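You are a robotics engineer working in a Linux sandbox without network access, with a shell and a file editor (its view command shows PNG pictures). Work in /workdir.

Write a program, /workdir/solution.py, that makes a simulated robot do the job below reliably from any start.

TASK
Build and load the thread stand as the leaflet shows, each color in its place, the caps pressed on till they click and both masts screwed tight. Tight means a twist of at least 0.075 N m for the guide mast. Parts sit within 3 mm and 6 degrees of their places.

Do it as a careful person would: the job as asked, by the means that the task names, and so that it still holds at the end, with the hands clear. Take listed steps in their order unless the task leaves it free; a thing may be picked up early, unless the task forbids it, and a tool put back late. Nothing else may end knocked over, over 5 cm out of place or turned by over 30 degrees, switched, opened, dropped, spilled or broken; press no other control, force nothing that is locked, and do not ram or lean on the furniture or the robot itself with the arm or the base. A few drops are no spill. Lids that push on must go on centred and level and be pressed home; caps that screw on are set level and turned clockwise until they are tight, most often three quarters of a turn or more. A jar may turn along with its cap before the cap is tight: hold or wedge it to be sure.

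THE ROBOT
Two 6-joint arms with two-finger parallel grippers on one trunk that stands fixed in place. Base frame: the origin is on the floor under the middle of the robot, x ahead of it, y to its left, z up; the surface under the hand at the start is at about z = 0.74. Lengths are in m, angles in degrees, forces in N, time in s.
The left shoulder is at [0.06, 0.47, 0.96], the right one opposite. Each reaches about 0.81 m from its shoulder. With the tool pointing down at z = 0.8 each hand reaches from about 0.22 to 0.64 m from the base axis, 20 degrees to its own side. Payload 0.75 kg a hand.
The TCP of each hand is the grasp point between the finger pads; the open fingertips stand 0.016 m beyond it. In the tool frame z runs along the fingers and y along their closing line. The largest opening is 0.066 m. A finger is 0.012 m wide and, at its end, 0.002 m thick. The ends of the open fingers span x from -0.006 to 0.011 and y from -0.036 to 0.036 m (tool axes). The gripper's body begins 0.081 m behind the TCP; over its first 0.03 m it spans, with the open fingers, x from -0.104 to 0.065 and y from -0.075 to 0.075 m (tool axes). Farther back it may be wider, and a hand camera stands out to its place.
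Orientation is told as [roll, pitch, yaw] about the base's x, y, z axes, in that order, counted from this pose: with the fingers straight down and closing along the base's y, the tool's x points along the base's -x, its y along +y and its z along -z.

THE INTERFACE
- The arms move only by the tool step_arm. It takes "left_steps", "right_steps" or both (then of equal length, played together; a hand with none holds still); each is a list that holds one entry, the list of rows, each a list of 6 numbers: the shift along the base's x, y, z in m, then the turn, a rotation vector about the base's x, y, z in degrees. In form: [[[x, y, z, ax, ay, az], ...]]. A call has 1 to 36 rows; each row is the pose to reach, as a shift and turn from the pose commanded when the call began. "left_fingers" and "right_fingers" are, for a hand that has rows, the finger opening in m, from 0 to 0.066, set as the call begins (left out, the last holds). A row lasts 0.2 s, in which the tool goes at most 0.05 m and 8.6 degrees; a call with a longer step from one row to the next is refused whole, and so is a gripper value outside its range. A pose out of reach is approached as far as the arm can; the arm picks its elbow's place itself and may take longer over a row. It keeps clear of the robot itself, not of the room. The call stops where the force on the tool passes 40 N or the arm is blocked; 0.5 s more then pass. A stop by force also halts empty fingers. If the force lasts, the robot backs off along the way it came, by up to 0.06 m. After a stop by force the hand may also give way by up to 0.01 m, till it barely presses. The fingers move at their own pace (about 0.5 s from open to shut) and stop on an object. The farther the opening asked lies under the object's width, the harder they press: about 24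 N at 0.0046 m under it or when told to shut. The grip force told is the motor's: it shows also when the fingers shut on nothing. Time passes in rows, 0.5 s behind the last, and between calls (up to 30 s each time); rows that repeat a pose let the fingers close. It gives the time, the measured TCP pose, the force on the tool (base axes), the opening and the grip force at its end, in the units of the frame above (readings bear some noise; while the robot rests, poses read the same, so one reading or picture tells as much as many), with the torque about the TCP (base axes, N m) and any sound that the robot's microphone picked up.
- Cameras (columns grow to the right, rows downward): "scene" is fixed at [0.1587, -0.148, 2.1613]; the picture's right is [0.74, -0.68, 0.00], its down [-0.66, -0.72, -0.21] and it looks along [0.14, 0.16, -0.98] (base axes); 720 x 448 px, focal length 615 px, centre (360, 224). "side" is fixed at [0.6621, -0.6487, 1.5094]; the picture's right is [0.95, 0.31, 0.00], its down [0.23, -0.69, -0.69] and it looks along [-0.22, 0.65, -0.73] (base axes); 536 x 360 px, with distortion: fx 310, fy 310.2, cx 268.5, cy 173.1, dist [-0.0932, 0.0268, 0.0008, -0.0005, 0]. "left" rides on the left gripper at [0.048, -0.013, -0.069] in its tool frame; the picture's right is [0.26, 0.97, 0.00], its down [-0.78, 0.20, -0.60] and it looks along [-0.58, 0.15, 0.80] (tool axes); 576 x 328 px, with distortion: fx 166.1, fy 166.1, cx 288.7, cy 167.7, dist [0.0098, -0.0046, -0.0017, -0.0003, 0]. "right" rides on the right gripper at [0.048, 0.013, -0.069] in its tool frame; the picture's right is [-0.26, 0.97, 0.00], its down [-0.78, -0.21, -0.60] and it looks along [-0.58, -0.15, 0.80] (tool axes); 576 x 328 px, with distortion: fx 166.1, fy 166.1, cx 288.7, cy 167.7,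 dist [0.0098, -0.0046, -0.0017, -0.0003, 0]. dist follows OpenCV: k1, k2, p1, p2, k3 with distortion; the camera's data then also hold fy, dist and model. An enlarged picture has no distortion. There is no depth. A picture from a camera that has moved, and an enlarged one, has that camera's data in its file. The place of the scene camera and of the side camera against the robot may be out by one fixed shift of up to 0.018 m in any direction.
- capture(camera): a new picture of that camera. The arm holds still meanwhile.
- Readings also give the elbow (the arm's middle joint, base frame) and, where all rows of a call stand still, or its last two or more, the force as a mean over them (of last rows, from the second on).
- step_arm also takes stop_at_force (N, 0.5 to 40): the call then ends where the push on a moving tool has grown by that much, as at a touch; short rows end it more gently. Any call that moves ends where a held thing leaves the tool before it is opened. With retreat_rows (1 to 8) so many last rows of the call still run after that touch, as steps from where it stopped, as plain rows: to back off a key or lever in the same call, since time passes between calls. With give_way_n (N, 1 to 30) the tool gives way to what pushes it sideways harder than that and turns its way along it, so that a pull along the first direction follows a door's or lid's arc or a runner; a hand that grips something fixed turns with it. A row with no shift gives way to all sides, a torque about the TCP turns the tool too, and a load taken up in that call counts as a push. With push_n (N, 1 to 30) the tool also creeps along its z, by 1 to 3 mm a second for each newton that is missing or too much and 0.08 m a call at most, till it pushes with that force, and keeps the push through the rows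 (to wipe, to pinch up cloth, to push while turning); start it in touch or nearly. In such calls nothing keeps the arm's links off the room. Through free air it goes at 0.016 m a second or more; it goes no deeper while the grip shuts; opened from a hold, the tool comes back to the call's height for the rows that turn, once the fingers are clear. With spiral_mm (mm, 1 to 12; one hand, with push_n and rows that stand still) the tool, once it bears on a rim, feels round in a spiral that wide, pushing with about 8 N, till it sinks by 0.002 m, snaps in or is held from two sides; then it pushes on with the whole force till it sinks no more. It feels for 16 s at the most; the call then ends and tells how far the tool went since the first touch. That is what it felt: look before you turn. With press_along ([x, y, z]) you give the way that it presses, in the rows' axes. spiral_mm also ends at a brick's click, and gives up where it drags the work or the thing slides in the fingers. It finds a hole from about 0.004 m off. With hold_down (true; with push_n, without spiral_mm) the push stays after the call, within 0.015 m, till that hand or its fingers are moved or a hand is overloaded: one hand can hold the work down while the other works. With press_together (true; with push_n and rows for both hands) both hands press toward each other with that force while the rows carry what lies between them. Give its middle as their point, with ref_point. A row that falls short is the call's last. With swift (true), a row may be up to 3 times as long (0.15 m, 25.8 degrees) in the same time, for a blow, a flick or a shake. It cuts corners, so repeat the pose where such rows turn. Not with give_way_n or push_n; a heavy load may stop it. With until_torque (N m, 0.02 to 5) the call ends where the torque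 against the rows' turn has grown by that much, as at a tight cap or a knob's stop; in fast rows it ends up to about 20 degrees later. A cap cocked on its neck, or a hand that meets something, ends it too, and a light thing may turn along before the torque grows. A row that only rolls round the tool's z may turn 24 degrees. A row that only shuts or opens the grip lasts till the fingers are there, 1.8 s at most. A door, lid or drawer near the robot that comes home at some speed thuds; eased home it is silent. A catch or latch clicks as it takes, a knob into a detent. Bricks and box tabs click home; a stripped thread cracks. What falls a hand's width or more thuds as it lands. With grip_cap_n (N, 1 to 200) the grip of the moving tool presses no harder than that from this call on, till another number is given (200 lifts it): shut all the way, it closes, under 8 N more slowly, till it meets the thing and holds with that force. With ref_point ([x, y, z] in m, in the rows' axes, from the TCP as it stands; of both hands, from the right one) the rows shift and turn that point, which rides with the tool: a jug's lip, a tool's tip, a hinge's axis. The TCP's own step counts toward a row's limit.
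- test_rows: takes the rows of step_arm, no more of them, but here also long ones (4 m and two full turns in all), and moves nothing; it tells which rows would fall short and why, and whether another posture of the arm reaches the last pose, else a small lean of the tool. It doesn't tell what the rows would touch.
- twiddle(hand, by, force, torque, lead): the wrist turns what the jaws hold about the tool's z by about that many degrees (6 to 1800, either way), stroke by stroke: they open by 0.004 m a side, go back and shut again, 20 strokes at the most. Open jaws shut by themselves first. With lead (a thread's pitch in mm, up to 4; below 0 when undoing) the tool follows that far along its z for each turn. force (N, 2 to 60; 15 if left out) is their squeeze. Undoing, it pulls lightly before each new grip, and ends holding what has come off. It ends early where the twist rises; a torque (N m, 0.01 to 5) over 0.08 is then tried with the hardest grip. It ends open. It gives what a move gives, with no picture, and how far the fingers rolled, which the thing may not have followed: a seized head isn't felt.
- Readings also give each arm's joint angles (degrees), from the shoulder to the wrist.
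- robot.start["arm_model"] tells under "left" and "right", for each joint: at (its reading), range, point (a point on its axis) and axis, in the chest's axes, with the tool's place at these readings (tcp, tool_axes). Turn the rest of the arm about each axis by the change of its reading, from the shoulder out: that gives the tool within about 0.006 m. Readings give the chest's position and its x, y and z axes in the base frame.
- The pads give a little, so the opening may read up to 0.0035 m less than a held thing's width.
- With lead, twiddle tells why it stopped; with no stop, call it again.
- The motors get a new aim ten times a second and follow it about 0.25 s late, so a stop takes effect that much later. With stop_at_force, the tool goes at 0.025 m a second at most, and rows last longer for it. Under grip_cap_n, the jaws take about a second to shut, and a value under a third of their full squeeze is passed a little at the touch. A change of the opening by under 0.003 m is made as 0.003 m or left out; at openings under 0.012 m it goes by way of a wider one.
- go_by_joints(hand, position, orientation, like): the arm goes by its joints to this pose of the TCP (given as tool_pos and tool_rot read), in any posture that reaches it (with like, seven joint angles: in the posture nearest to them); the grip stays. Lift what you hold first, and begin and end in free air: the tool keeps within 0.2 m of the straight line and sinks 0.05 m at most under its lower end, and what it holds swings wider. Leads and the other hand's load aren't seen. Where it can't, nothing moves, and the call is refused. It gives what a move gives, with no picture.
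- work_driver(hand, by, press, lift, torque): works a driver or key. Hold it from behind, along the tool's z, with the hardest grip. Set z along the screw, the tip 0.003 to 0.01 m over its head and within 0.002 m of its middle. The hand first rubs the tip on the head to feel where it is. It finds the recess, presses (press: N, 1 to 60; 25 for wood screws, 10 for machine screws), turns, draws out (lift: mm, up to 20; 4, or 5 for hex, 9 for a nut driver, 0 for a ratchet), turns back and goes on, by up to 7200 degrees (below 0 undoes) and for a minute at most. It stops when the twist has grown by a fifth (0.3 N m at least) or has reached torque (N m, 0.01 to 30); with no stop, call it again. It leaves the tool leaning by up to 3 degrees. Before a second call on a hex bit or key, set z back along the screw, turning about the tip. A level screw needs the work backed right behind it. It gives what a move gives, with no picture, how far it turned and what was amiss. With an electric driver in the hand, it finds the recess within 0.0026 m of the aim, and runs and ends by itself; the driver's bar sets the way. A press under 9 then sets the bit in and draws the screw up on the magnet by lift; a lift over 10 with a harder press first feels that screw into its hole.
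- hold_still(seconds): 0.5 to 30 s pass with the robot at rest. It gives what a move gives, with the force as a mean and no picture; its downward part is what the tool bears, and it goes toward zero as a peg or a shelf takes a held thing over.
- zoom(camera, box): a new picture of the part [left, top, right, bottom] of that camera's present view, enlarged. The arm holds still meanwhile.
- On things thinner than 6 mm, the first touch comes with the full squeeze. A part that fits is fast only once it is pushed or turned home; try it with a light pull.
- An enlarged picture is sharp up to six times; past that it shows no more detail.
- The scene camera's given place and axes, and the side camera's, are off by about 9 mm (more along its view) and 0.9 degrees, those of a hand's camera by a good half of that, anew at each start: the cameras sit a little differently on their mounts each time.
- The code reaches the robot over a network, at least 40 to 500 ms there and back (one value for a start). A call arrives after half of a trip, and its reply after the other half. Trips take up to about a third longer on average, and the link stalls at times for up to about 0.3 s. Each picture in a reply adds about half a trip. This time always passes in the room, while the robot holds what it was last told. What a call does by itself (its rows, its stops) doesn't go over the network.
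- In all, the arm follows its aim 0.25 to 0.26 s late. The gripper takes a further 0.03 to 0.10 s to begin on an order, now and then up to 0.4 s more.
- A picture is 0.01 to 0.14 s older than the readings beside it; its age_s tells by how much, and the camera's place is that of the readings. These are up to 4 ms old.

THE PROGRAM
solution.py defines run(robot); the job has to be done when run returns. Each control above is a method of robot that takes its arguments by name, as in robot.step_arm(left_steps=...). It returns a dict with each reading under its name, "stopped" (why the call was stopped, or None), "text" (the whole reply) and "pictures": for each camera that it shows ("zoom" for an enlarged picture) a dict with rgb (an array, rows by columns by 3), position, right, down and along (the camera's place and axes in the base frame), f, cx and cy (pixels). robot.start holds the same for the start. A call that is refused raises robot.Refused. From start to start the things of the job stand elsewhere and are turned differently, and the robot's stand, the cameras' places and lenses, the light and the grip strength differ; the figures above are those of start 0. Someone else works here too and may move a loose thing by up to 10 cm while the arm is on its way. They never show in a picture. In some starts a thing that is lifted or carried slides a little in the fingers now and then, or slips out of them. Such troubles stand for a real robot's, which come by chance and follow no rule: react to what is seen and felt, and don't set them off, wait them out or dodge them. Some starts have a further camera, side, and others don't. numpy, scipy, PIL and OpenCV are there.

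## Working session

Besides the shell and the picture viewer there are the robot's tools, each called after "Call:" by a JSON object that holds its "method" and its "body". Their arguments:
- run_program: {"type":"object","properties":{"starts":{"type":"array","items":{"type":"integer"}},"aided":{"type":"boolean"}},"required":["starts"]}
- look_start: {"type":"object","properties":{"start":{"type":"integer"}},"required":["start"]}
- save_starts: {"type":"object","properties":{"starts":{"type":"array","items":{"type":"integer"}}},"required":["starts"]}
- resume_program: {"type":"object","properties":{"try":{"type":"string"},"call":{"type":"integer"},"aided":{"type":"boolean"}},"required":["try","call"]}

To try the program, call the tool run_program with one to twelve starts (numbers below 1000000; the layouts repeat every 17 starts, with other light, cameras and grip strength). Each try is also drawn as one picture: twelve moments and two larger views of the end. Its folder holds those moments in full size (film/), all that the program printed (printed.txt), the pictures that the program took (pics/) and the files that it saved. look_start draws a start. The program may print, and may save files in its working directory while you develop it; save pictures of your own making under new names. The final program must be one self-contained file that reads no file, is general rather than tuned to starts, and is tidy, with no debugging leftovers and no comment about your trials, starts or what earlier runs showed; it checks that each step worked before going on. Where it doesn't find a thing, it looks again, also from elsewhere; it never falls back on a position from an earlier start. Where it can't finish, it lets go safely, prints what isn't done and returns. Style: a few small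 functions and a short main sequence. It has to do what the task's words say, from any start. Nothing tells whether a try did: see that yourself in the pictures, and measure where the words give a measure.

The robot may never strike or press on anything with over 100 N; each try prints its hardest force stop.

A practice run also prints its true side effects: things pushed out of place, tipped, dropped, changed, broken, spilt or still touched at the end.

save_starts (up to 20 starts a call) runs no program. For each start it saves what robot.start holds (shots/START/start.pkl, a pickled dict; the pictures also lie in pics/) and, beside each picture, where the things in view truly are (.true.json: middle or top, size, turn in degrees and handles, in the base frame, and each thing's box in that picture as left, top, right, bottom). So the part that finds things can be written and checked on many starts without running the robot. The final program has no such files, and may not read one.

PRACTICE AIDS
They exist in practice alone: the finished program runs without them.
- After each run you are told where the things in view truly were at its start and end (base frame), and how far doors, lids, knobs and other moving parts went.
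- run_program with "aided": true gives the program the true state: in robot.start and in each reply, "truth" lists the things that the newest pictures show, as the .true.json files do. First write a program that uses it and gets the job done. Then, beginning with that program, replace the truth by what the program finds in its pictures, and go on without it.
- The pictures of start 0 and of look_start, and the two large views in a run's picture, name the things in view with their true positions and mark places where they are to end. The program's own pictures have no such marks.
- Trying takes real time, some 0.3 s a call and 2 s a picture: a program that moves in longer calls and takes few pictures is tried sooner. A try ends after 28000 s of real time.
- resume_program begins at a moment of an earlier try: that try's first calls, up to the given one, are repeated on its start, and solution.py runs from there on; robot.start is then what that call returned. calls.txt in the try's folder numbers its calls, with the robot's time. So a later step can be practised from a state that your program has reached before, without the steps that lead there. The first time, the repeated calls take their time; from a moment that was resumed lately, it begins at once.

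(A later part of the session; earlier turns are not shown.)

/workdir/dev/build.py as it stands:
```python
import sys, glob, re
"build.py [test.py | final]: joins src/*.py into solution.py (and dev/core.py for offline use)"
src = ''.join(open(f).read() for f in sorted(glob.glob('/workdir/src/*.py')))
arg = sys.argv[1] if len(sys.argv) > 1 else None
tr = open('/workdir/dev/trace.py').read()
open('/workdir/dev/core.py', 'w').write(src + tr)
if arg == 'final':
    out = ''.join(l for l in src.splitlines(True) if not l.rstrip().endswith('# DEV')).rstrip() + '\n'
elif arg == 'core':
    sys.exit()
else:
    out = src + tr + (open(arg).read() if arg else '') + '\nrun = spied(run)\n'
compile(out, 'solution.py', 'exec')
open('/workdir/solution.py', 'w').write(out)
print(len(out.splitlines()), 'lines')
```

```bash
cd /workdir; cat src/40_vision.py src/75_handle.py src/20_parts.py
```

```text
# ---------------------------------------------------------------- pictures

# A fitted pose: its twist from the expected one, the picture's information on it, the share of the outline that fits, its merit.
Fit = namedtuple('Fit', 'x information share merit')
NO_FIT = Fit(np.zeros(6), np.zeros((6, 6)), 0.0, 0.0)


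def camera_pose(picture):
    U, _, V = np.linalg.svd(np.c_[picture['right'], picture['down'], picture['along']])
    return frame(picture['position'], U @ V)


def view_of(camera, picture):
    return View(camera, picture['rgb'], picture['f'], np.array([picture['cx'], picture['cy']]) - 0.5)


class View:
    """A picture without distortion; poses given to it are in the camera's frame."""

    def __init__(self, camera, rgb, f, centre):
        self.camera, self.rgb, self.f, self.centre = camera, rgb, f, centre
        self.size, self.tensors = np.array(rgb.shape[1::-1]), {}

    @cached_property
    def lab(self):
        return cv2.cvtColor(self.rgb.astype(np.float32) / 255, cv2.COLOR_RGB2Lab)

    def around(self, points):
        """The part of the view that shows these points."""
        uv = self.pixels(points)
        low, high = np.clip(uv.min(0) - 50, 0, self.size - 9).astype(int), np.maximum(uv.max(0) + 50, 9).astype(int)
        return View(self.camera, self.rgb[low[1]:high[1], low[0]:high[0]], self.f, self.centre - low)

    def pixels(self, points):
        return self.centre + self.f * points[..., :2] / np.maximum(points[..., 2:], 1e-3)

    def shows(self, uv):
        return (uv > 3).all(-1) & (uv < self.size - 4).all(-1)

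    def hue(self):
        """Colour, whatever the light's strength."""
        lab = cv2.GaussianBlur(self.lab, (0, 0), 0.8)
        return lab[..., 1:] / (lab[..., :1] + 16)

    def contrast(self, uv, normals, blur):
        """The step in colour across the normals at the pixels uv (n, k, 2)."""
        if blur not in self.tensors:
            self.tensors[blur] = edge_tensor(self.lab, blur)
        return across(cv2.remap(self.tensors[blur], uv.astype(np.float32), None, cv2.INTER_LINEAR), normals)

    def outline(self, shape, C, hiders=(), gap=4):
        """The shape's visible edge points, with their pixels and normals."""
        eye = inv(C)[:3, 3]
        points, tangents = shape.edges(eye, gap * norm(eye - shape.middle) / self.f)
        seen = put(C, points)
        uv = self.pixels(seen)
        keep = (seen[:, 2] > 0.01) & self.shows(uv)
        for other, pose, grow in hiders:
            back = inv(pose)
            keep[keep] = ~other.hides(back[:3, 3], put(back, seen[keep]), grow)
        way = unit(self.pixels(put(C, points + 1e-4 * tangents)) - uv)
        return points[keep], uv[keep], np.c_[-way[:, 1], way[:, 0]][keep]

    def match(self, uv, normals, reach, blur):
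        """The nearest clear edge along each normal, and a weight for it."""
        k = np.arange(-int(2 * reach) - 1, int(2 * reach) + 2) / 2
        e = self.contrast(uv[:, None] + k[:, None] * normals[:, None], normals[:, None], blur)
        inner = e[:, 1:-1]
        merit = np.minimum(inner, 10 + 0.2 * inner) * np.exp(-(k[1:-1] / reach) ** 2)
        merit *= (inner > e[:, :-2]) & (inner >= e[:, 2:])
        i, j = np.arange(len(uv)), merit.argmax(1) + 1
        a, b, c = e[i, j - 1], e[i, j], e[i, j + 1]
        found = merit.max(1) > 0
        offset = np.where(found, k[j] + 0.25 * (a - c) / np.minimum(a - 2 * b + c, -1e-6), 0)
        return uv + offset[:, None] * normals, found * np.clip((b - 1.5) / 5, 0, 1)

    def slide(self, uv, normals, spread):
        """Merits and shifts of a whole outline whose place has this covariance in pixels."""
        reach = np.minimum(3.5 * np.sqrt(np.diag(spread)) + 2, 130)
        blur = 1.0 if reach.max() < 14 else 1.5 if reach.max() < 35 else 2.5
        shifts = np.stack(np.meshgrid(*[np.arange(-int(r / blur), int(r / blur) + 1) * blur for r in reach]), -1)
        flat, few = shifts.reshape(-1, 2), slice(None, None, 1 + len(uv) // 120)
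        merit = np.minimum(self.contrast(uv[few, None] + flat, normals[few, None], blur), 10).mean(0)
        merit *= np.exp(-0.015 * (flat @ np.linalg.inv(spread + np.eye(2)) * flat).sum(1))
        merit = merit.reshape(shifts.shape[:2]).astype(np.float32)
        peaks = (merit == cv2.dilate(merit, np.ones((5, 5)))) & (merit >= 0.8 * merit.max())
        return zip(merit[peaks], shifts[peaks])


def edge_tensor(lab, blur):
    smooth = cv2.GaussianBlur(lab, (0, 0), blur) * np.float32([1, 1.5, 1.5]) * (blur / 13)
    gx, gy = cv2.Scharr(smooth, -1, 1, 0), cv2.Scharr(smooth, -1, 0, 1)
    return np.dstack([(gx * gx).sum(2), (gx * gy).sum(2), (gy * gy).sum(2)])


def across(tensor, normals):
    (xx, xy, yy), (nx, ny) = np.moveaxis(tensor, -1, 0), np.moveaxis(normals, -1, 0)
    return np.sqrt(np.maximum(3 * (xx * nx * nx + 2 * xy * nx * ny + yy * ny * ny) - 2 * (xx + yy), 0))


def pixel_slopes(view, C, points):
    """How the points' pixels move with a small twist of their frame: (n, 2, 6)."""
    seen = put(C, points)
    moves = np.stack([np.broadcast_to(a, points.shape) for a in np.eye(3)] + [np.cross(a, points) for a in np.eye(3)], 1)
    moves = moves @ C[:3, :3].T
    slopes = (moves[..., :2] - moves[..., 2:] * (seen[:, :2] / seen[:, 2:])[:, None]) * view.f / seen[:, None, 2:]
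    return slopes.transpose(0, 2, 1)


def merit_of(shares, shape, C):
    """Grows with the length of outline that fits, and shrinks with that which doesn't."""
    return (shares - 0.25).sum() * norm(put(C, shape.middle))


def glance(view, shape, C, hiders):
    """The merit of a pose that may be some pixels off."""
    _, uv, normals = view.outline(shape, C, hiders)
    if len(uv) < 12:
        return -np.inf
    edge, weight = view.match(uv, normals, 5, 1.5)
    return merit_of(weight / (1 + (norm(edge - uv, axis=1) / 4) ** 2), shape, C)


def refine(view, shape, C, prior, x, hiders, reaches):
    """Pulls the pose C @ twist(x) onto the edges."""
    for reach in reaches:
        points, uv, normals = view.outline(shape, C @ twist(x), hiders)
        if len(points) < 12:
            return NO_FIT
        edge, weight = view.match(uv, normals, reach, 1.5 if reach > 4 else 1.0)
        J = (pixel_slopes(view, C @ twist(x), points) * normals[:, :, None]).sum(1)
        off, step = ((edge - uv) * normals).sum(1), np.zeros(6)
        for scale in (0.7, 0.4, 0.3, 0.3):
            w = weight / (1 + ((off - J @ step) / (scale * reach)) ** 2)
            H = J.T @ (J * w[:, None])
            step = np.linalg.solve(H + prior, J.T @ (w * off) - prior @ x)
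        x = untwist(twist(x) @ twist(step))
    shares = weight * (abs(off - J @ step) < 1)
    return Fit(x, H, shares.mean(), max(merit_of(shares, shape, C @ twist(x)), 0) * np.exp(-0.015 * x @ prior @ x))


def fit(view, shape, C, spread, hiders=()):
    """Fits a shape that is expected at the pose C with this covariance; as refine, but searches first."""
    points, uv, normals = view.outline(shape, C, hiders)
    if len(points) < 12:
        return NO_FIT
    slopes = pixel_slopes(view, C, points)
    J, prior = slopes.mean(0), np.linalg.inv(spread)
    gain = spread @ J.T @ np.linalg.inv(J @ spread @ J.T + 0.1 * np.eye(2))
    left = spread - gain @ J @ spread
    rest = np.sqrt(np.einsum('nai,ij,naj->n', slopes, left, slopes).mean())
    draws = np.random.default_rng(0).multivariate_normal(np.zeros(6), left, int(min(rest ** 2 / 2, 60)), check_valid='ignore')
    starts = [(np.inf, np.zeros(6))]
    for x in np.vstack([np.zeros(6), draws]):
        uv, normals = view.outline(shape, C @ twist(x), hiders)[1:]
        if len(uv) >= 12:
            starts += [(merit, x + gain @ shift) for merit, shift in view.slide(uv, normals, J @ spread @ J.T)]
    reaches = [r for r in (10, 7, 5) if r < 2.5 * rest] + [3, 2.5, 2, 2]
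    fits = [refine(view, shape, C, prior, x, hiders, reaches)
            for _, x in sorted(starts, key=lambda s: -s[0])[:4 + len(draws) // 6]]
    return max(fits, key=lambda f: f.merit)



# ---------------------------------------------------------------- taking and putting

WIGGLE = [(2 + 0.3 * n, 0.2 * MM * n * np.cos(1.4 * n), 0.2 * MM * n * np.sin(1.4 * n)) for n in range(10)]


def holds(rig, hand, thing):
    return 0.6 < (rig.world.width[hand] / MM + 1.3) / GRIPS[thing.kind][1] < 1.35


def grasp(rig, hand, thing):
    """Shuts the fingers on the thing, which squares it between them."""
    world = rig.world
    rig.fingers(hand, 0)
    trace('grip', thing, '%.1f' % (world.width[hand] / MM))  # DEV
    if not holds(rig, hand, thing):
        rig.fingers(hand, GRIPS[thing.kind][2] * MM)
        raise Failed(f'the fingers missed the {thing}')
    thing.home = world.own(thing), thing.carrier
    world.hand_over(thing, hand)
    tool, free = world.tool(hand), 2 if thing.kind in ROUND else 1
    if not is_standing(world.pose(thing)):
        world.loosen(thing, swung(world, thing, 3 * DEG, 1 * MM))
    world.loosen(thing, world.doubt(thing, np.r_[0.5 * MM, 4 * MM, 0.5 * MM, 8 * DEG, 0.7 * DEG, 8 * DEG], put(tool, PAD), tool))
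    point = put(inv(world.own(thing)), PAD) * (np.arange(3) >= free)
    world.insist(lambda x: np.r_[put(world.own(thing, x), point)[1], world.own(thing, x)[1, free:3]], [thing],
                 [0.3 * MM] + [1 * DEG] * (3 - free))


def take(rig, thing, hold):
    """Comes down on the thing, looking as it goes, and grips it."""
    world, hand = rig.world, hold.hand
    relative = inv(world.pose(thing)) @ hold.tools[0]
    above = points_of(world, thing)[:, 2].max() + 25 * MM - hold.tools[0][2, 3]
    reach(rig, hand, hold.tools[0], max(HOVER, above), GRIPS[thing.kind][2] * MM)
    for height in (15 * MM, 0):
        if look(rig, hand, [thing])[0] is False:
            raise Failed(f'the {thing} is not where it was')
        glide(rig, hand, raised(world.pose(thing) @ relative, height))
    trace('at', fmt(untwist(inv(world.pose(thing) @ relative) @ world.tool(hand))[:3] / MM))  # DEV
    grasp(rig, hand, thing)
    thing.fitting = hold.fitting


def offset(world, thing, site):
    """Where the thing is against its seat."""
    return world.pose(thing)[:3, 3] - site.pose(world)[:3, 3]


def gap(world, thing, site):
    """How high the thing is over its seat; the guide, at its higher end."""
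    return offset(world, thing, site)[2] + (thing.kind == 'guide') * abs(world.pose(thing)[2, 1]) * MAST_STUDS[0][1] * MM


def sits(world, thing, site):
    return thing.carrier is site.host and norm(offset(world, thing, site)[:2]) < 3 * MM and gap(world, thing, site) < 2.5 * MM


def sight(rig, hand, thing, site, pushed=False):
    """Looks at the whole base, then closely at the thing, its site and what is there; tells if they are where they should be."""
    world, host = rig.world, site.host
    if not host:
        return look(rig, hand, [thing], pushed=pushed)[0] is not False
    base = host.carrier or host
    if thing.kind == 'guide':
        return any([all(look(rig, camera, [base, *world.all('mast'), thing], pushed=pushed)[::3]) for camera in (hand, 'scene')])
    stack = [host] + [t for t in world.things if t.carrier is host and t.done] if host.carrier else []
    around = site.pose(world, site.depth)[:3, 3] + 30 * MM * np.r_[np.eye(3)[:2], -np.eye(3)]
    *below, found = (look(rig, hand, [base]) +
                     look(rig, hand, [base, *stack, thing], np.vstack([points_of(world, thing), around]), still=base, pushed=pushed))
    return found is not False and (any(below) or False not in below)


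def press(rig, hand, thing, centred, pushes, done):
    """Presses the held thing straight down, push after push, till done(); each is a force and a shift from the tool pose centred.

    Each joint is bent as far as that force would bend it, and what drifts all the same is taken back.
    """
    world, bias, held = rig.world, 0, rig.world.own(thing)[:3, 3]
    for force, *shift in takewhile(lambda _: not done(), pushes):
        q = world.joints(hand, frame([*shift, world.pose(thing)[2, 3] - put(centred, held)[2]]) @ centred, world.q[hand])
        slopes = jacobian(lambda q: put(forward(hand, q), held), q)[1]
        bias += 0.6 * (q - world.q[hand])
        rig.drive(hand, [q + bias - force * slopes[2] / STIFFNESS], touching=True, pace=0.2)
        trace('press', '%.1f' % force, rig.sounds, fmt((world.pose(thing)[:3, 3] - put(centred, held)) / MM), fmt(rig.reading[hand + '_ft_force']))  # DEV


def lower(rig, thing, hold, site):
    """Carries the thing to its site and lets it down into it; anew, and then a little aside, if it comes to stand on the rim."""
    world, hand = rig.world, hold.hand
    turned = frame(R=(inv(site.pose(world)) @ hold.tools[-1] @ world.own(thing))[:3, :3])
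    aim = lambda height, aside=np.zeros(3): frame(aside) @ site.pose(world, height) @ turned @ inv(world.own(thing))
    reach(rig, hand, aim(site.depth), HOVER - 5 * MM)
    if not sight(rig, hand, thing, site):
        raise Failed(f'the {thing} or its place is not where it was')
    inside = lambda: gap(world, thing, site) < (max(site.depth - 4 * MM, site.short + 2 * MM) if site.host else 8 * MM)
    stroke = (12 if thing.kind == 'guide' else 8) * MM
    for aside in np.outer([0, 0, 1.5, -1.5, 3, -3], about(2, yaw_of(aim(0)))[:, 0] * MM):
        for height in (10 * MM, 7 * MM, 4 * MM):
            glide(rig, hand, aim(site.depth + height, aside))
            sight(rig, hand, thing, site)
            trace('over', fmt(offset(world, thing, site) / MM))  # DEV
            if norm((offset(world, thing, site) - aside)[:2]) < (1.5 * MM if site.host else 5 * MM):
                break
        glide(rig, hand, aim(max(site.depth - stroke, site.short - 2 * MM), aside), touching=True, pace=0.2)
        trace('read', fmt(offset(world, thing, site) / MM), fmt(rig.reading[hand + '_ft_force']))  # DEV
        stuck = not inside()
        if stuck:
            press(rig, hand, thing, aim(site.depth, aside), WIGGLE, inside)
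            world.loosen(thing, swung(world, thing, 3 * DEG))
        sight(rig, hand, thing, site, pushed=stuck)
        trace('seen', fmt(offset(world, thing, site) / MM), 'entry %.0f' % (site.depth / MM))  # DEV
        if inside():
            break
        glide(rig, hand, aim(site.depth + 20 * MM))
    else:
        raise Failed(f'the {thing} does not go in')
    if gap(world, thing, site) > site.short + 1.5 * MM:
        glide(rig, hand, aim(site.short - 2 * MM, aside), touching=True, pace=0.2)
        trace('down', fmt(offset(world, thing, site) / MM), fmt(rig.reading[hand + '_ft_force']))  # DEV


def let_go(rig, hand, thing, site):
    """Opens the fingers, draws back and sees that the thing sits in its site."""
    world = rig.world
    world.hand_over(thing, site.host)
    rig.fingers(hand, GRIPS[thing.kind][2] * MM)
    if site.host:
        world.reset(thing, frame(np.r_[site.xy, 0] * MM + site.seat * UP, about(2, yaw_of(thing.pose))), site.host)
    world.loosen(thing, world.doubt(thing, spread(0.3, 0.4, 1 if 'pin' in thing.kind else 0.4) if site.host else spread(1.5, 1, 1)))
    rise(rig, hand, 30 * MM)
    seen = sight(rig, hand, thing, site)
    trace('left', thing, fmt(offset(world, thing, site) / MM), 'tilt', fmt(world.pose(thing)[:2, 2] / DEG))  # DEV
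    if not seen or (site.host and not sits(world, thing, site)):
        raise Failed(f'the {thing} does not sit in its place')



# ---------------------------------------------------------------- the parts, each with its origin under its middle

BASE_TOP, REST_TOP, PIN_FOOT = 21, 12, 8
CONE_HOLES = [(35, 70), (35, 0), (35, -70)]
SPOOL_HOLES = [(-35, 70), (-35, -70)]
MAST_STUDS = [(35, 128), (35, -128)]
BOBBIN_STUD = (-35, 0)
BLOCK_HOLES = {'cone pin': [(25, 50), (25, 0), (25, -50)], 'spool pin': [(-25, 25), (-25, -25)]}

SHAPES = {
    'base': Shape(box(-69.8, 69.8, -149.8, 149.8, 1.8, BASE_TOP - 0.2),
                  *[Lathe([], [(4.2, BASE_TOP, 1.2)], (x, y, 0)) for x, y in CONE_HOLES + SPOOL_HOLES],
                  *[Lathe([(3, 0), (3, 13), (2, 14)], at=(x, y, BASE_TOP)) for x, y in MAST_STUDS],
                  Lathe([(2.8, 0), (2.8, 16), (1.8, 17)], at=(*BOBBIN_STUD, BASE_TOP))),
    'block': Shape(box(-50, 50, -75, 75, 0, 24),
                   *[Lathe([], [(5.6, 24, 0)], (x, y, 0)) for holes in BLOCK_HOLES.values() for x, y in holes]),
    'cone pin': Shape(Lathe([(2.8, 0), (4, 1.2), (4, 88.8), (2.8, 90)])),
    'spool pin': Shape(Lathe([(2.8, 0), (4, 1.2), (4, 65), (3, 65), (3, 75), (2, 76)])),
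    'seat': Shape(Lathe([(23, 0), (23, 4), (12.5, 4), (8.85, 32)], [(4.25, 32, 0)])),
    'cone': Shape(Lathe([(21.4, 0), (21.6, 3.8), (16.5, 59.6), (13, 65), (8.65, 65), (8.05, 70)], [(5.85, 70, 0)])),
    'reel': Shape(Lathe([(17, 0), (17, 3), (15.7, 3), (15.7, 47), (17, 47), (17, 50)], [(4.3, 50, 1)])),
    'cap': Shape(Lathe([(18, 0), (18, 3), (8.5, 3), (8.5, 15), (7.5, 16)], [(3.2, 16, 0)])),
    'bobbin': Shape(Lathe([(10.4, 0), (10.4, 0.8), (9.3, 0.8), (9.3, 10.9), (10.4, 10.9), (10.4, 11.7)], [(3.1, 11.7, 1)])),
    'mast': Shape(Lathe([(16, 0), (16, 13.4), (7, 18.8), (7, 160), (4, 160), (4, 173), (3, 174)], [(3.3, 0, -1)])),
    'guide': Shape(box(-11, 11, -142, 142, 0, 8.6), *[Lathe([], [(4.4, 8.6, 0.5)], (0, y, 0)) for _, y in MAST_STUDS],
                   *[Lathe([], [(2.85, 8.6, 0)], (0, y, 0)) for y in (-70, -35, 0, 35, 70)]),
    'rests': Shape(*[box(-30, 30, y - 7, y + 7, -REST_TOP, 0) for y in (95, -95)]),
    'leaflet': Shape(Wedge((0, 8, -215, 215, 0), (150, 158, -215, 215, 265))),
}
ROUND = ('cone pin', 'spool pin', 'seat', 'cone', 'reel', 'cap', 'bobbin', 'mast')
SHINY = ('cone pin', 'spool pin', 'mast', 'guide')

OPEN = 0.066
PALM = [box(-22, 22, -75, 75, -101, -74), box(-42, 14, -27, 27, -150, -100), box(-30, 30, -40, 40, -215, -140),
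        box(-160, -40, -26, 26, -138, -82), box(20, 65, -28, 28, -97, -68)]


def fingers(width, sides=(1, -1)):
    """The solids of the fingers at this opening, in the tool's frame."""
    half = width / MM / 2
    cuts = [(-22, 22, 7.5, 27, -76), (-29, 28, 7, 27, -53), (-23, 26, 5.5, 27, -38), (-2.5, 8.5, 0, 2, 16)]
    return [Wedge(*[(x0, x1, s * (half + y0), s * (half + y1), z) for x0, x1, y0, y1, z in pair])
            for s in sides for pair in zip(cuts, cuts[1:])]


def finger_edges(width):
    """The edges of the fingertips that the hand's own camera sees."""
    lines = [((-0.9, 0, 16), (8.9, 0, 16)), ((-0.9, 0, 16), (-9.5, 2.4, -8)), ((8.9, 2.1, 16), (13, 10.9, -4))]
    return Wire([[(x, s * (width / MM / 2 + y - 0.12), z) for x, y, z in line] for line in lines for s in (1, -1)])
```

```bash
cd /workdir; cat src/70_plan.py; cat dev/ck.py dev/t_drop.py; sed -n 1,80p dev/replay.py
```

```text
# ---------------------------------------------------------------- choosing hands, grips and stops

PAD = np.array([4, 0, 9]) * MM
# For each kind: the height at which it is best gripped, its width there, and the opening that passes over it, in mm.
GRIPS = {'cone pin': (54, 8, 24), 'spool pin': (48, 8, 24), 'seat': (21, 20.5, 38), 'cone': (48, 35, 54),
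         'reel': (36, 31.5, 50), 'cap': (12, 17, 32), 'bobbin': (10, 20.8, 36), 'mast': (105, 14, 32), 'guide': (7.5, 22, 36)}

# A way to hold a thing: its cost so far, its further cost at the goal, the tool's pose in the thing's frame before
# and after the closing fingers have squared the thing, and the tool's poses in the room for taking and putting it.
Hold = namedtuple('Hold', 'cost fitting hand grip squared tools')


class Site:
    """Where a thing goes: at xy of the host, or of the room, down from the height entry to seat, in mm.

    It is let go the height short over its seat.
    """

    def __init__(self, host, xy, entry, seat, short=0, resting=np.eye(4)):
        self.host, self.xy, self.resting = host, xy, resting
        self.seat, self.depth, self.short = seat * MM, (entry - seat) * MM, short * MM

    def pose(self, world, height=0.0):
        """The pose of a thing that is at this height over its seat."""
        host = world.pose(self.host)
        point = put(host, np.r_[np.multiply(self.xy, MM), self.seat + height])
        return frame(point, about(2, yaw_of(host))) @ self.resting


def grip_pose(point, R, depth=0):
    """The tool's pose in the frame of a thing that it holds at this point."""
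    return frame(np.array(point) * MM, R) @ frame(-PAD - depth * MM * UP)


def fits_in_hand(kind, grip):
    points = put(inv(grip), SHAPES[kind].points)
    return (min(solid.distance(points).min() for solid in PALM) > 3 * MM and
            finger_shape((GRIPS[kind][1] + 4) * MM).distance(points).min() > 0)


@lru_cache(None)
def grips(kind, lying):
    """All the holds for a thing of this kind."""
    shape, height = SHAPES[kind], GRIPS[kind][0]
    if kind == 'guide':
        found = [(abs(roll) / 10 + abs(skew) / 3, (s / 60) ** 2 + (tilt / 40) ** 4, [0, s, height], leaning(90 * DEG, tilt * DEG), 1,
                  about(1, roll * DEG) @ about(2, skew * DEG))
                 for s in (0, -35, -65, -115, -132) for tilt in (0, 15, 30, 40, 47, 53)
                 for roll in (0, 10, -10, 20, -20, 28, -28) for skew in (0, 7, -7, 14, -14, 20, -20)]
    elif lying:
        found = [(abs(share - 0.4) * 3 + depth / 3 + abs(skew) / 4, np.inf,
                  [0, 0, share * shape.middle[2] * 2 / MM], leaning(0, tilt * DEG), depth, about(0, skew * DEG))
                 for share in (0.25, 0.4, 0.55, 0.7) for tilt in (-75, -60, -52, -45, 65, 75, 90, 105, 120, 130, 138)
                 for depth in ((3.5, 6.5, 9) if 'pin' in kind else (0, 3.5)) for skew in (0, 25, -25)]
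    else:
        found = [(0, ((tilt - 25) / 15 if kind == 'mast' else (tilt - 35) / 35) ** 2, [0, 0, height], leaning(0, tilt * DEG), 0, np.eye(3))
                 for tilt in (0, 8, 15, 25, 35, 43, 50, 57, 65, 75)]
    return [Hold(cost, fitting, hand, grip_pose(point, slant @ R, depth), grip_pose(point, R, depth), ())
            for cost, fitting, point, R, depth, slant in found
            if fits_in_hand(kind, grip_pose(point, R, depth)) for hand in SIDE]


@lru_cache(None)
def spins(count):
    return np.array([frame(R=about(2, a)) for a in np.arange(count) * 2 * np.pi / count])


def strains(world, hand, tools, height):
    """How awkward each tool pose is for the arm that comes down to it from this height."""
    low = world.joints(hand, tools)
    high = world.joints(hand, raised(tools, height), low)
    room = np.minimum(joint_room(low), joint_room(high)) * (low[:, 4] * high[:, 4] > 0)
    return np.where(room > 0, (8 * DEG / (room + 2 * DEG)) ** 2 + 0.15 * (low[:, 3] ** 2 + low[:, 5] ** 2), np.inf)


class Planner:
    """Finds the holds with which a thing can be taken and put."""

    def __init__(self, world, thing, to_come=()):
        self.world, self.thing, self.things = world, thing, obstacles(world, thing, others=to_come)
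        self.body = hand_shape(GRIPS[thing.kind][2] * MM).points
        self.corners = self.body[ConvexHull(self.body).vertices]
        self.turns = spins(48 if thing.kind in ROUND else 2)

    def crowding(self, hand, T, height):
        """How tight the way down to the tool pose is."""
        points = arm_points(self.world, hand, self.world.joints(hand, T), self.body)
        if clearance(points, self.things) < 1.5 * MM:
            return np.inf
        gap = min(clearance(points + z * UP, self.things) for z in (10 * MM, height / 2, height))
        return (8 * MM / gap) ** 2 if gap > 2.5 * MM else np.inf

    def easiest(self, holds, pose, height=HOVER, count=1):
        """The cheapest of the holds for coming down from a height to the thing's pose, or to one that looks the same."""
        poses, queue, found = pose @ self.turns, [], {}
        for hand in {hold.hand for hold in holds}:
            own = [n for n, hold in enumerate(holds) if hold.hand == hand]
            tools = (poses @ np.array([holds[n].grip for n in own])[:, None]).reshape(-1, 4, 4)
            costs = np.repeat([holds[n].cost for n in own], len(poses)) + 8 * tools[:, 2, 1] ** 2
            costs += strains(self.world, hand, tools, height)
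            costs += sum(3 * (norm(tools - tool, axis=(1, 2)) < 0.6) for tool in self.thing.failures)
            costs[(tools[:, 2, :3] @ self.corners.T).min(1) + tools[:, 2, 3] < TABLE - 0.5 * MM] = np.inf
            queue += [(costs[i], own[i // len(poses)], i % len(poses), False) for i in np.flatnonzero(costs < 40)]
        heapq.heapify(queue)
        while queue and len(found) < count and queue[0][0] < 40:
            cost, n, i, checked = heapq.heappop(queue)
            hold = holds[n]
            if checked:
                found.setdefault(n, hold._replace(cost=cost, grip=hold.squared, tools=(*hold.tools, poses[i] @ hold.grip)))
            elif n not in found:
                heapq.heappush(queue, (cost + self.crowding(hold.hand, poses[i] @ hold.grip, height), n, i, True))
        return list(found.values())

    def putting(self, holds, site, count=1):
        """The cheapest of the holds for putting the thing down; one that is held low may be let go just over the table."""
        spare = 5 * MM * (self.thing.carrier in SIDE and not site.host)
        return self.easiest(holds, site.pose(self.world, site.short + spare), site.depth + HOVER, count)

    def fitting(self, holds, site, count=1):
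        """The same for the thing's goal, where some holds do better than others."""
        return self.putting([hold._replace(cost=hold.cost + hold.fitting) for hold in holds], site, count)

    def stops(self, site, lying):
        """Free sites where the thing may rest for a while, the nearest to its goal first."""
        world, kind, table = self.world, self.thing.kind, self.world.table_points()
        if 'pin' in kind and not lying:
            found = [Site(world.all('base')[0], xy, BASE_TOP, PIN_FOOT) for xy in CONE_HOLES + SPOOL_HOLES]
        else:
            ways = [np.eye(4)] if kind in ROUND else spins(24)[:12]
            if lying:
                ways = [raised(pose, -TABLE) for pose in resting(kind, True)[1::12]]
            found = [Site(None, p[:2] / MM, TABLE / MM, TABLE / MM, 0, way) for way in ways for p in table
                     if p[0] < 0.62 and abs(p[1]) < 0.5]
        for stop in sorted(found, key=lambda s: norm((s.pose(world) - site.pose(world))[:2, 3])):
            points = put(stop.pose(world), self.thing.shape.points) + stop.depth * UP
            if (norm(points[::20, None, :2] - table[:, :2], axis=2).min(1).max() < 0.04 and
                    all(clearance(points + z * UP, self.things) > 25 * MM for z in (0.026, 0.06))):
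                yield stop

    def detours(self, starts, ends, stops, best):
        """Legs to stops where one of the holds ends can take over, till none can be much cheaper than the best."""
        for n, stop in enumerate(islice(stops, 150 if starts and ends else 0)):
            if best < starts[0].cost + ends[0].cost + 4 + n / 30:
                break
            for onward in self.easiest(ends, stop.pose(self.world), stop.depth + HOVER):
                for hold in self.putting(starts, stop):
                    best = min(best, hold.cost + onward.cost + 2)
                    yield hold.cost + onward.cost + 2, hold, stop

    def starts(self):
        """The hold in which the thing is, or the best ones to take it with."""
        thing, pose, grip = self.thing, self.world.pose(self.thing), inv(self.world.own(self.thing))
        if thing.carrier in SIDE:
            return [Hold(0, thing.fitting, thing.carrier, grip, grip, ())]
        return self.easiest(grips(thing.kind, not is_standing(pose)), pose, count=16)

    def next_leg(self, site, direct=False):
        """A hold and the site to take the thing to with it: the goal, or a stop from which other holds get there."""
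        kind, pose, starts = self.thing.kind, self.world.pose(self.thing), self.starts()
        legs = [(hold.cost, hold, site) for hold in self.fitting(starts, site)]
        best = legs[0][0] if legs else np.inf
        if best > 7 and not direct:
            legs += self.detours(starts, self.fitting(grips(kind, False), site, 8), self.stops(site, False), best)
        if not legs and kind in ROUND and (not is_standing(pose) or self.thing.carrier in SIDE):
            raising = [hold for hold in grips(kind, True) if hold.grip[2, 2] < -0.1]
            legs += self.detours(starts, raising, self.stops(site, True), best)
        TR['why'] = len(starts)  # DEV
        if not legs:
            raise Failed(f'no hand can bring the {self.thing} to its place')
        return min(legs, key=lambda leg: leg[0])[1:]
"ck.py run call [out]: replays a try's own program on its log up to that call (trace numbering) and saves a checkpoint"
import sys, os, glob, pickle, io, contextlib, re, numpy as np, cv2
run, upto = sys.argv[1], int(sys.argv[2])
d = f'/workdir/runs/{run}/'
G = {'__name__': 'sol'}; exec(compile(open(d + 'solution.py').read(), 'solution.py', 'exec'), G)
log = pickle.load(open(d + 'log.pkl', 'rb'))
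zooms = sorted(glob.glob(d + 'pics/*_zoom.png'), key=lambda f: int(os.path.basename(f).split('_')[0]))
class Stop(BaseException): pass
class Refused(Exception): pass
class Fake:
    Refused = Refused
    def __init__(s):
        s.start = G['unpack'](log[0][2]); s.i = s.z = s.refused = 0
    def __getattr__(s, name):
        def f(**k):
            if s.i >= upto: raise Stop
            n, a, r = log[s.i + 1]
            if name == 'go_by_joints' and (n != name or np.abs(np.subtract(a['like'], k['like'])).max() > 0.2):
                s.refused += 1; raise Refused('replay')
            assert n == name, (s.i, n, name)
            s.i += 1; r = G['unpack'](r); G['TR']['calls'] = s.i
            if n == 'zoom':
                if s.z < len(zooms):
                    im = cv2.imread(zooms[s.z])[..., ::-1].copy()
                    if np.abs(im.astype(int) - r['pictures']['zoom']['rgb']).mean() < 3: r['pictures']['zoom']['rgb'] = im
                s.z += 1
            return r
        return f
G['TR']['draw'] = 0
rigs = []; init = G['Rig'].__init__
def hook(self, robot): rigs.append(self); init(self, robot)
G['Rig'].__init__ = hook
os.chdir('/tmp'); fake = Fake()
main = G['run'].__closure__[0].cell_contents
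with contextlib.redirect_stdout(open('/tmp/ck_%s_%d.txt' % (run, upto), 'w')):
    try: main(fake)
    except Stop: pass
os.chdir(d); G['checkpoint'](rigs[0], str(upto))
print('resume at call', upto + fake.refused)

# ---- deliberate drops
_lower, _drive, _bring = lower, Rig.drive, bring
DR = {}
def lower(rig, thing, hold, site):
    if 'rng' not in DR:
        DR['rng'] = rng = np.random.default_rng(int(abs(sum(rig.robot.start['left_tool_pos']) + sum(rig.robot.start['right_ft_force'])) * 1e4))
        kinds = ['cone pin', 'seat', 'cone', 'spool pin', 'reel', 'cap', 'bobbin', 'mast', 'guide']
        p = np.array(DROP_P, float)
        DR['plan'] = list(rng.choice(kinds, DROP_N, replace=False, p=p / p.sum()))
    rng = DR['rng']
    if thing.kind in DR['plan'] and rng.random() < 1.01 / sum(not t.done for t in rig.world.all(thing.kind)):
        DR['plan'].remove(thing.kind); DR['armed'] = thing
    return _lower(rig, thing, hold, site)
def drive(rig, hand, path, *a, **k):
    thing = DR.get('armed')
    if thing is None or thing.carrier != hand: return _drive(rig, hand, path, *a, **k)
    DR['armed'] = None; corners = [rig.world.q[hand], *path]
    dense = np.vstack([np.linspace(a, b, 2 + int(abs(b - a).max() / (2 * DEG)))[1:] for a, b in zip(corners, corners[1:])])
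    n = max(1, int(DR['rng'].uniform(0, 0.9) * len(dense)))
    _drive(rig, hand, [*dense[:n:3], dense[n - 1]])
    print('DROP', thing, 'at', fmt(put(rig.world.pose(thing), thing.shape.middle) / MM), 'call', TR['calls'])
    _drive(rig, hand, [dense[min(n + 2, len(dense) - 1)]], min(OPEN, rig.world.width[hand] + 0.03))
    rig.fingers(hand, 0)
    raise Failed('it was dropped')
Rig.drive = drive
def bring(rig, thing, site, fasten=None):
    try: _bring(rig, thing, site, fasten)
    except Failed as e:
        if thing.kind in ('cone pin', 'spool pin', 'mast', 'guide') or thing.carrier in SIDE: raise
        print('SKIP', thing, e)
DROP_P, DROP_N = [1.3, 1, 1, 1.3, 1, 1, 0.8, 0.8, 0.4], 3
import sys; sys.path.insert(0,'/workdir/dev')
from core import *
import core
KIND={'thread stand base':'base','thread guide':'guide','cone pin':'cone pin','spool pin':'spool pin','cone seat':'seat','thread cone':'cone','thread reel':'reel','wound bobbin':'bobbin'}
class Fake:
    def __init__(s,start): s.start=start
def load(run):
    log=pickle.load(open(f'/workdir/runs/{run}/log.pkl','rb'))
    return log
def views(log):
    "yields (index, rig, view)"
    rig=Rig(Fake(unpack(log[0][2]))); w=rig.world
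    yield 0,rig,None
    for i,(name,args,r) in enumerate(log[1:],1):
        if name=='zoom':
            p=unpack(r)['pictures']['zoom']; c=args['camera']
            if c in SIDE: w.moved(c,polish(c,camera_pose(p)@inv(w.mount[c]),w.q[c]))
            yield i,rig,view_of(c,p)
        elif 'left_tool_pos' in r: rig.take(r)
def mosaic_of(log):
    s=unpack(log[0][2])['pictures']['scene']
    tiles=[unpack(r)['pictures']['zoom'] for n,a,r in log if n=='zoom' and a['camera']=='scene'][:9]
    whole={k:3*s[k] for k in ('f','cx','cy')}; size=tuple(3*np.array(s['rgb'].shape[1::-1]))
    rgb=cv2.resize(s['rgb'],size)
    for t in tiles:
        k=whole['f']/t['f']
        M=np.array([[k,0,whole['cx']-.5-k*(t['cx']-.5)],[0,k,whole['cy']-.5-k*(t['cy']-.5)]])
        cv2.warpAffine(t['rgb'],M,size,rgb,borderMode=cv2.BORDER_TRANSPARENT)
    return view_of('scene',{**whole,'rgb':rgb}),camera_pose(s)
def topdown(v,C,px=.002,x=(1.1,.2),y=(.75,-.75)):
    X,Y=np.meshgrid(np.arange(x[0],x[1],-px),np.arange(y[0],y[1],-px),indexing='ij')
    uv=v.pixels(put(inv(C),np.dstack([X,Y,0*X+TABLE])))
    return cv2.remap(cv2.GaussianBlur(v.rgb,(0,0),px*400),uv.astype(np.float32),None,cv2.INTER_LINEAR)
```

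```bash
cd /workdir; python dev/build.py final; wc solution.py; python -m pyflakes solution.py 2>/dev/null | head; grep -n "DEV\|trace(\|TR\[" solution.py | head; cat src/60_robot.py src/65_motion.py
```

```text
1835 lines
 1835 11997 89846 solution.py

# ---------------------------------------------------------------- driving the robot

PLAY = np.array([0.17, 1.1, 0.4, 0.2, 0.25, 0.2]) * DEG   # friction holds a joint this far either side of its rest
STIFFNESS = np.array([43, 265, 227, 10, 60, 10])          # N m per radian
SAG = np.array([0, -1.2, -0.35, 0, -0.1, 0]) * DEG        # the mean of command minus reading


class Rig:
    """The robot together with the estimate of its world."""

    def __init__(self, robot):
        self.robot, start = robot, robot.start
        self.lens = {name: start['pictures'][name] for name in ('scene', 'left', 'right')}
        self.world = World(camera_pose(self.lens['scene']))
        self.slack, self.sounds = {hand: np.zeros(6) for hand in SIDE}, ''
        self.take(start)
        for hand in SIDE:
            self.world.mount[hand] = inv(forward(hand, self.world.q[hand])) @ camera_pose(self.lens[hand])

    def take(self, reply):
        """Takes in the readings of a reply."""
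        self.reading = reply
        self.sounds += str(reply.get('heard', ''))
        for hand, side in SIDE.items():
            R = Rotation.from_euler('xyz', reply[hand + '_tool_rot'], degrees=True).as_matrix() @ DOWN
            coarse = np.delete(reply[hand + '_joint angles'], 2) * DEG * [-side, 1, 1, -side, 1, -side]
            self.world.moved(hand, polish(hand, frame(reply[hand + '_tool_pos'], R), coarse))
            self.world.width[hand] = reply[hand + '_width']
        return reply

    def call(self, tool, **arguments):
        try:
            return self.take(getattr(self.robot, tool)(**arguments))
        except self.robot.Refused as refusal:
            raise Failed(f'{tool} was refused: {refusal}')

    def drive(self, hand, path, width=None, pace=1.0, touching=False, **options):
        """Moves through joint readings, with the commands led by what friction will hold back."""
        world, commands = self.world, []
        at, slack = world.q[hand], self.slack[hand]
        before = at + SAG + slack
        for q in path:
            lead = np.where(abs(q - at) > 0.01 * DEG, np.sign(q - at) * PLAY, np.clip(slack, -PLAY, PLAY))
            first, last = at + SAG + slack, q + SAG + lead
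            if abs(lead - slack).max() > 0.3 * DEG and abs(q - at).max() < 6 * DEG:
                commands += list(np.linspace(first, at + SAG + lead, 1 + row_count(hand, first, at + SAG + lead, 1))[1:])
                first = commands[-1]
            commands += list(np.linspace(first, last, 1 + row_count(hand, first, last, pace))[1:])
            at, slack = q, lead
        commands.append(commands[-1])
        if width is not None:
            options[hand + '_fingers'] = float(width)
        for i in range(0, len(commands), 36):
            rows = [row(forward(hand, before), forward(hand, c)) for c in commands[i:i + 36]]
            reply = self.call('step_arm', **{hand + '_steps': [rows]}, **options)
            before = commands[i:i + 36][-1]
            lag = before - SAG - world.q[hand]
            trace('drive', hand, lag, at - world.q[hand], reply)  # DEV
            if reply['stopped'] or 'leant' in reply['text'] or ('out of reach' in reply['text'] and abs(lag).max() > 4 * DEG):
                self.slack[hand] = -SAG
                raise Failed(f"the {hand} arm was held up ({reply['stopped'] or 'it fell short'})")
        self.slack[hand] = lag if touching else slack + 0.4 * (lag - slack)
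        return reply

    def swing(self, hand, q):
        """Takes the wrist through lying straight: by the joints, which is safer, or else in rows."""
        side, T = SIDE[hand], forward(hand, q + SAG)
        try:
            reply = self.call('go_by_joints', hand=hand, position=T[:3, 3].tolist(),
                              orientation=Rotation.from_matrix(T[:3, :3] @ DOWN).as_euler('xyz', degrees=True).tolist(),
                              like=np.insert(q / DEG * [-side, 1, 1, -side, 1, -side], 2, 0).tolist())
        except Failed as e:
            trace('refused', fmt(self.world.q[hand] / DEG), fmt(q / DEG), e)  # DEV
            reply = self.drive(hand, [q])
        self.slack[hand] = q - self.world.q[hand]
        trace('swung', hand, fmt(self.slack[hand] / DEG))  # DEV
        if reply['stopped']:
            raise Failed(f'the {hand} wrist could not be turned over')

    def fingers(self, hand, width):
        """Sets the opening and gives the one that is reached."""
        if self.call('step_arm', **{hand + '_steps': [[[0.0] * 6] * 3], hand + '_fingers': float(width)})['stopped']:
            raise Failed(f'the {hand} fingers were stopped')
        return self.world.width[hand]

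    def picture(self, camera, points=None, margin=0.0):
        """An enlarged picture around points of the world, or the whole view."""
        lens, world = self.lens[camera], self.world
        size = np.array(lens['rgb'].shape[1::-1])
        middle, half = size / 2, size / 2
        if points is not None:
            seen = put(inv(world.camera(camera)), points)
            depth = np.maximum(seen[:, 2:], 0.02)
            uv = np.array([lens['cx'], lens['cy']]) + lens['f'] * seen[:, :2] / depth
            low = np.clip((uv - lens['f'] * margin / depth).min(0), 0, size)
            high = np.clip((uv + lens['f'] * margin / depth).max(0), 0, size)
            half = size / 2 * np.clip(((high - low) / size).max(), 1 / 6, 1)
            middle = np.clip((low + high) / 2, half, size - half)
        corners = [int(round(v)) for v in np.r_[middle - half, middle + half]]
        return view_of(camera, self.robot.zoom(camera=camera, box=corners)['pictures']['zoom'])


def polish(hand, T, q):
    """The joints near q that give the pose T as read, which is finer than the angles as read."""
    scale = np.r_[[1 / (0.05 * MM)] * 3, [1 / (0.03 * DEG)] * 3]
    for _ in range(2):
        off, J = jacobian(lambda q: scale * untwist(inv(T) @ forward(hand, q)), q)
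        q = q - np.linalg.solve(J.T @ J + np.eye(6) / DEG ** 2, J.T @ off)
    return q


def row(origin, T):
    turned = Rotation.from_matrix(T[:3, :3] @ origin[:3, :3].T).as_rotvec(degrees=True)
    return [float(v) for v in np.r_[T[:3, 3] - origin[:3, 3], turned]]


def row_count(hand, a, b, pace):
    poses = [forward(hand, q) for q in np.linspace(a, b, 7)]
    steps = np.array([untwist(inv(p) @ n) for p, n in zip(poses, poses[1:])]) * 6
    most = max(norm(steps[:, :3], axis=1).max() / 0.045, norm(steps[:, 3:], axis=1).max() / (8 * DEG),
               abs(b - a).max() / (14 * DEG))
    return int(most / pace) + 1



# ---------------------------------------------------------------- moving without touching anything

PLATFORM = Shape(box(-400, 185, -620, 620, 760, 855),
                 *[Lathe([(120, 850), (85, 950), (85, 1050)], at=(60, 470 * side, 0)) for side in SIDE.values()])
HOVER = 45 * MM


def parked(hand):
    return np.array([-90 * SIDE[hand], -35, 130, 0, 85, 0]) * DEG


def obstacles(world, skip=None, others=()):
    """Shape, middle and inverse pose of all that stands about, and of other shapes in their poses."""
    found = [(t.shape, world.pose(t)) for t in world.things if t.carrier not in SIDE and t is not skip]
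    return [(shape, put(pose, shape.middle), inv(pose)) for shape, pose in [*found, *others, (PLATFORM, np.eye(4))]]


def arm_points(world, hand, q, body):
    """Points of the forearm and of the body that the tool carries."""
    elbow, wrist, tool = links(hand, q, world.x[world.arm[hand]])
    axis = np.linspace(wrist, (wrist + elbow) / 2, 8)
    return np.vstack([put(tool, body), *(axis + 0.035 * way for way in np.r_[np.eye(3), -np.eye(3)])])


def clearance(points, things):
    """How far the points stay from the table and the things, up to 4 cm."""
    least, low, high = min(0.04, points[:, 2].min() - TABLE + 2 * MM), points.min(0), points.max(0)
    for shape, middle, back in things:
        if least > 0 and norm(middle - np.clip(middle, low, high)) < shape.radius + least:
            local = put(back, points)
            near = (abs(local - shape.middle) < shape.half + least).all(1)
            if near.any():
                least = min(least, shape.distance(local[near]).min())
    return least


def line(world, hand, q, T, step=10 * MM):
    """Joint readings along the straight way from the readings q to the tool pose T."""
    start = forward(hand, q, world.x[world.arm[hand]])
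    way, path = untwist(inv(start) @ T), [q]
    count = int(max(norm(way[:3]) / step, norm(way[3:]) / (3 * DEG))) + 1
    for i in range(count):
        path.append(world.joints(hand, start @ twist(way * (i + 1) / count), path[-1]))
    return path[1:]


def glide(rig, hand, T, **options):
    """Goes straight to the tool pose, or as far over it as keeps arm and hand off the table."""
    world, q = rig.world, rig.world.q[hand]
    lowest = arm_points(world, hand, world.joints(hand, T, q), world.hand_shape(hand).points)[:, 2].min()
    return rig.drive(hand, line(world, hand, q, raised(T, max(0, TABLE + 0.5 * MM - lowest))), **options)


def rise(rig, hand, height, **options):
    return glide(rig, hand, raised(rig.world.tool(hand), height), **options)


def lifted(world, hand, q, top):
    """Joint readings on a way up to the height top: straight as far as the joints allow, else by the shoulder alone."""
    path, tool = [q], lambda q: forward(hand, q, world.x[world.arm[hand]])
    for step in np.diff([*np.arange(tool(q)[2, 3], top - 1 * MM, 0.02), top]):
        last = path[-1]
        q = world.joints(hand, raised(tool(last), step), last)
        straight = joint_room(q) > min(0, joint_room(last)) and abs(q - last).max() < 10 * DEG
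        path.append(q if straight else last - [0, step / 0.6, 0, 0, 0, 0])
    return path


def corners_between(a, b):
    """The corners of a way from the joint readings a to b on which the wrist, if it has to turn over, does so alone."""
    if a[4] * b[4] >= 0:
        return [a, b]
    straight, bend = a + (b - a) * a[4] / (a[4] - b[4]), np.eye(6)[4] * np.sign(a[4]) * 11 * DEG
    return [a, straight + bend, straight - bend, b]


def travel(rig, hand, goal, width=None):
    """Goes to the joint readings goal, over the top of whatever stands in the way."""
    world, routes = rig.world, []
    things, ends = obstacles(world), (world.q[hand], goal)
    body = np.vstack([world.hand_shape(hand).points] +
                     [put(world.own(t), t.shape.points) for t in world.things if t.carrier == hand])
    for top in np.arange(min(forward(hand, q, world.x[world.arm[hand]])[2, 3] for q in ends), 1.25, 0.03):
        out, back = [lifted(world, hand, q, top) for q in ends]
        corners = corners_between(out[-1], back[-1])
        across = np.vstack([np.linspace(a, b, 2 + int(abs(b - a).max() / (3 * DEG))) for a, b in zip(corners, corners[1:])])
        routes.append((min(clearance(arm_points(world, hand, q, body), things) for q in across), out, corners, back))
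        if routes[-1][0] > 0.03:
            break
    least, out, corners, back = max(routes, key=lambda route: route[0])
    if least < 0.01:
        raise Failed(f'there is no free way for the {hand} hand')
    if len(corners) > 2:
        rig.drive(hand, out + corners[1:2])
        rig.swing(hand, corners[2])
        out = []
    rig.drive(hand, out + back[::-1], width)


def park(rig, hand):
    if abs(rig.world.q[hand] - parked(hand)).max() > 10 * DEG:
        travel(rig, hand, parked(hand))


def reach(rig, hand, T, height, width=None):
    """Brings the hand to a height over the tool pose T, with the other one out of the way."""
    park(rig, OTHER[hand])
    travel(rig, hand, lifted(rig.world, hand, rig.world.joints(hand, T), T[2, 3] + height)[-1], width)
```

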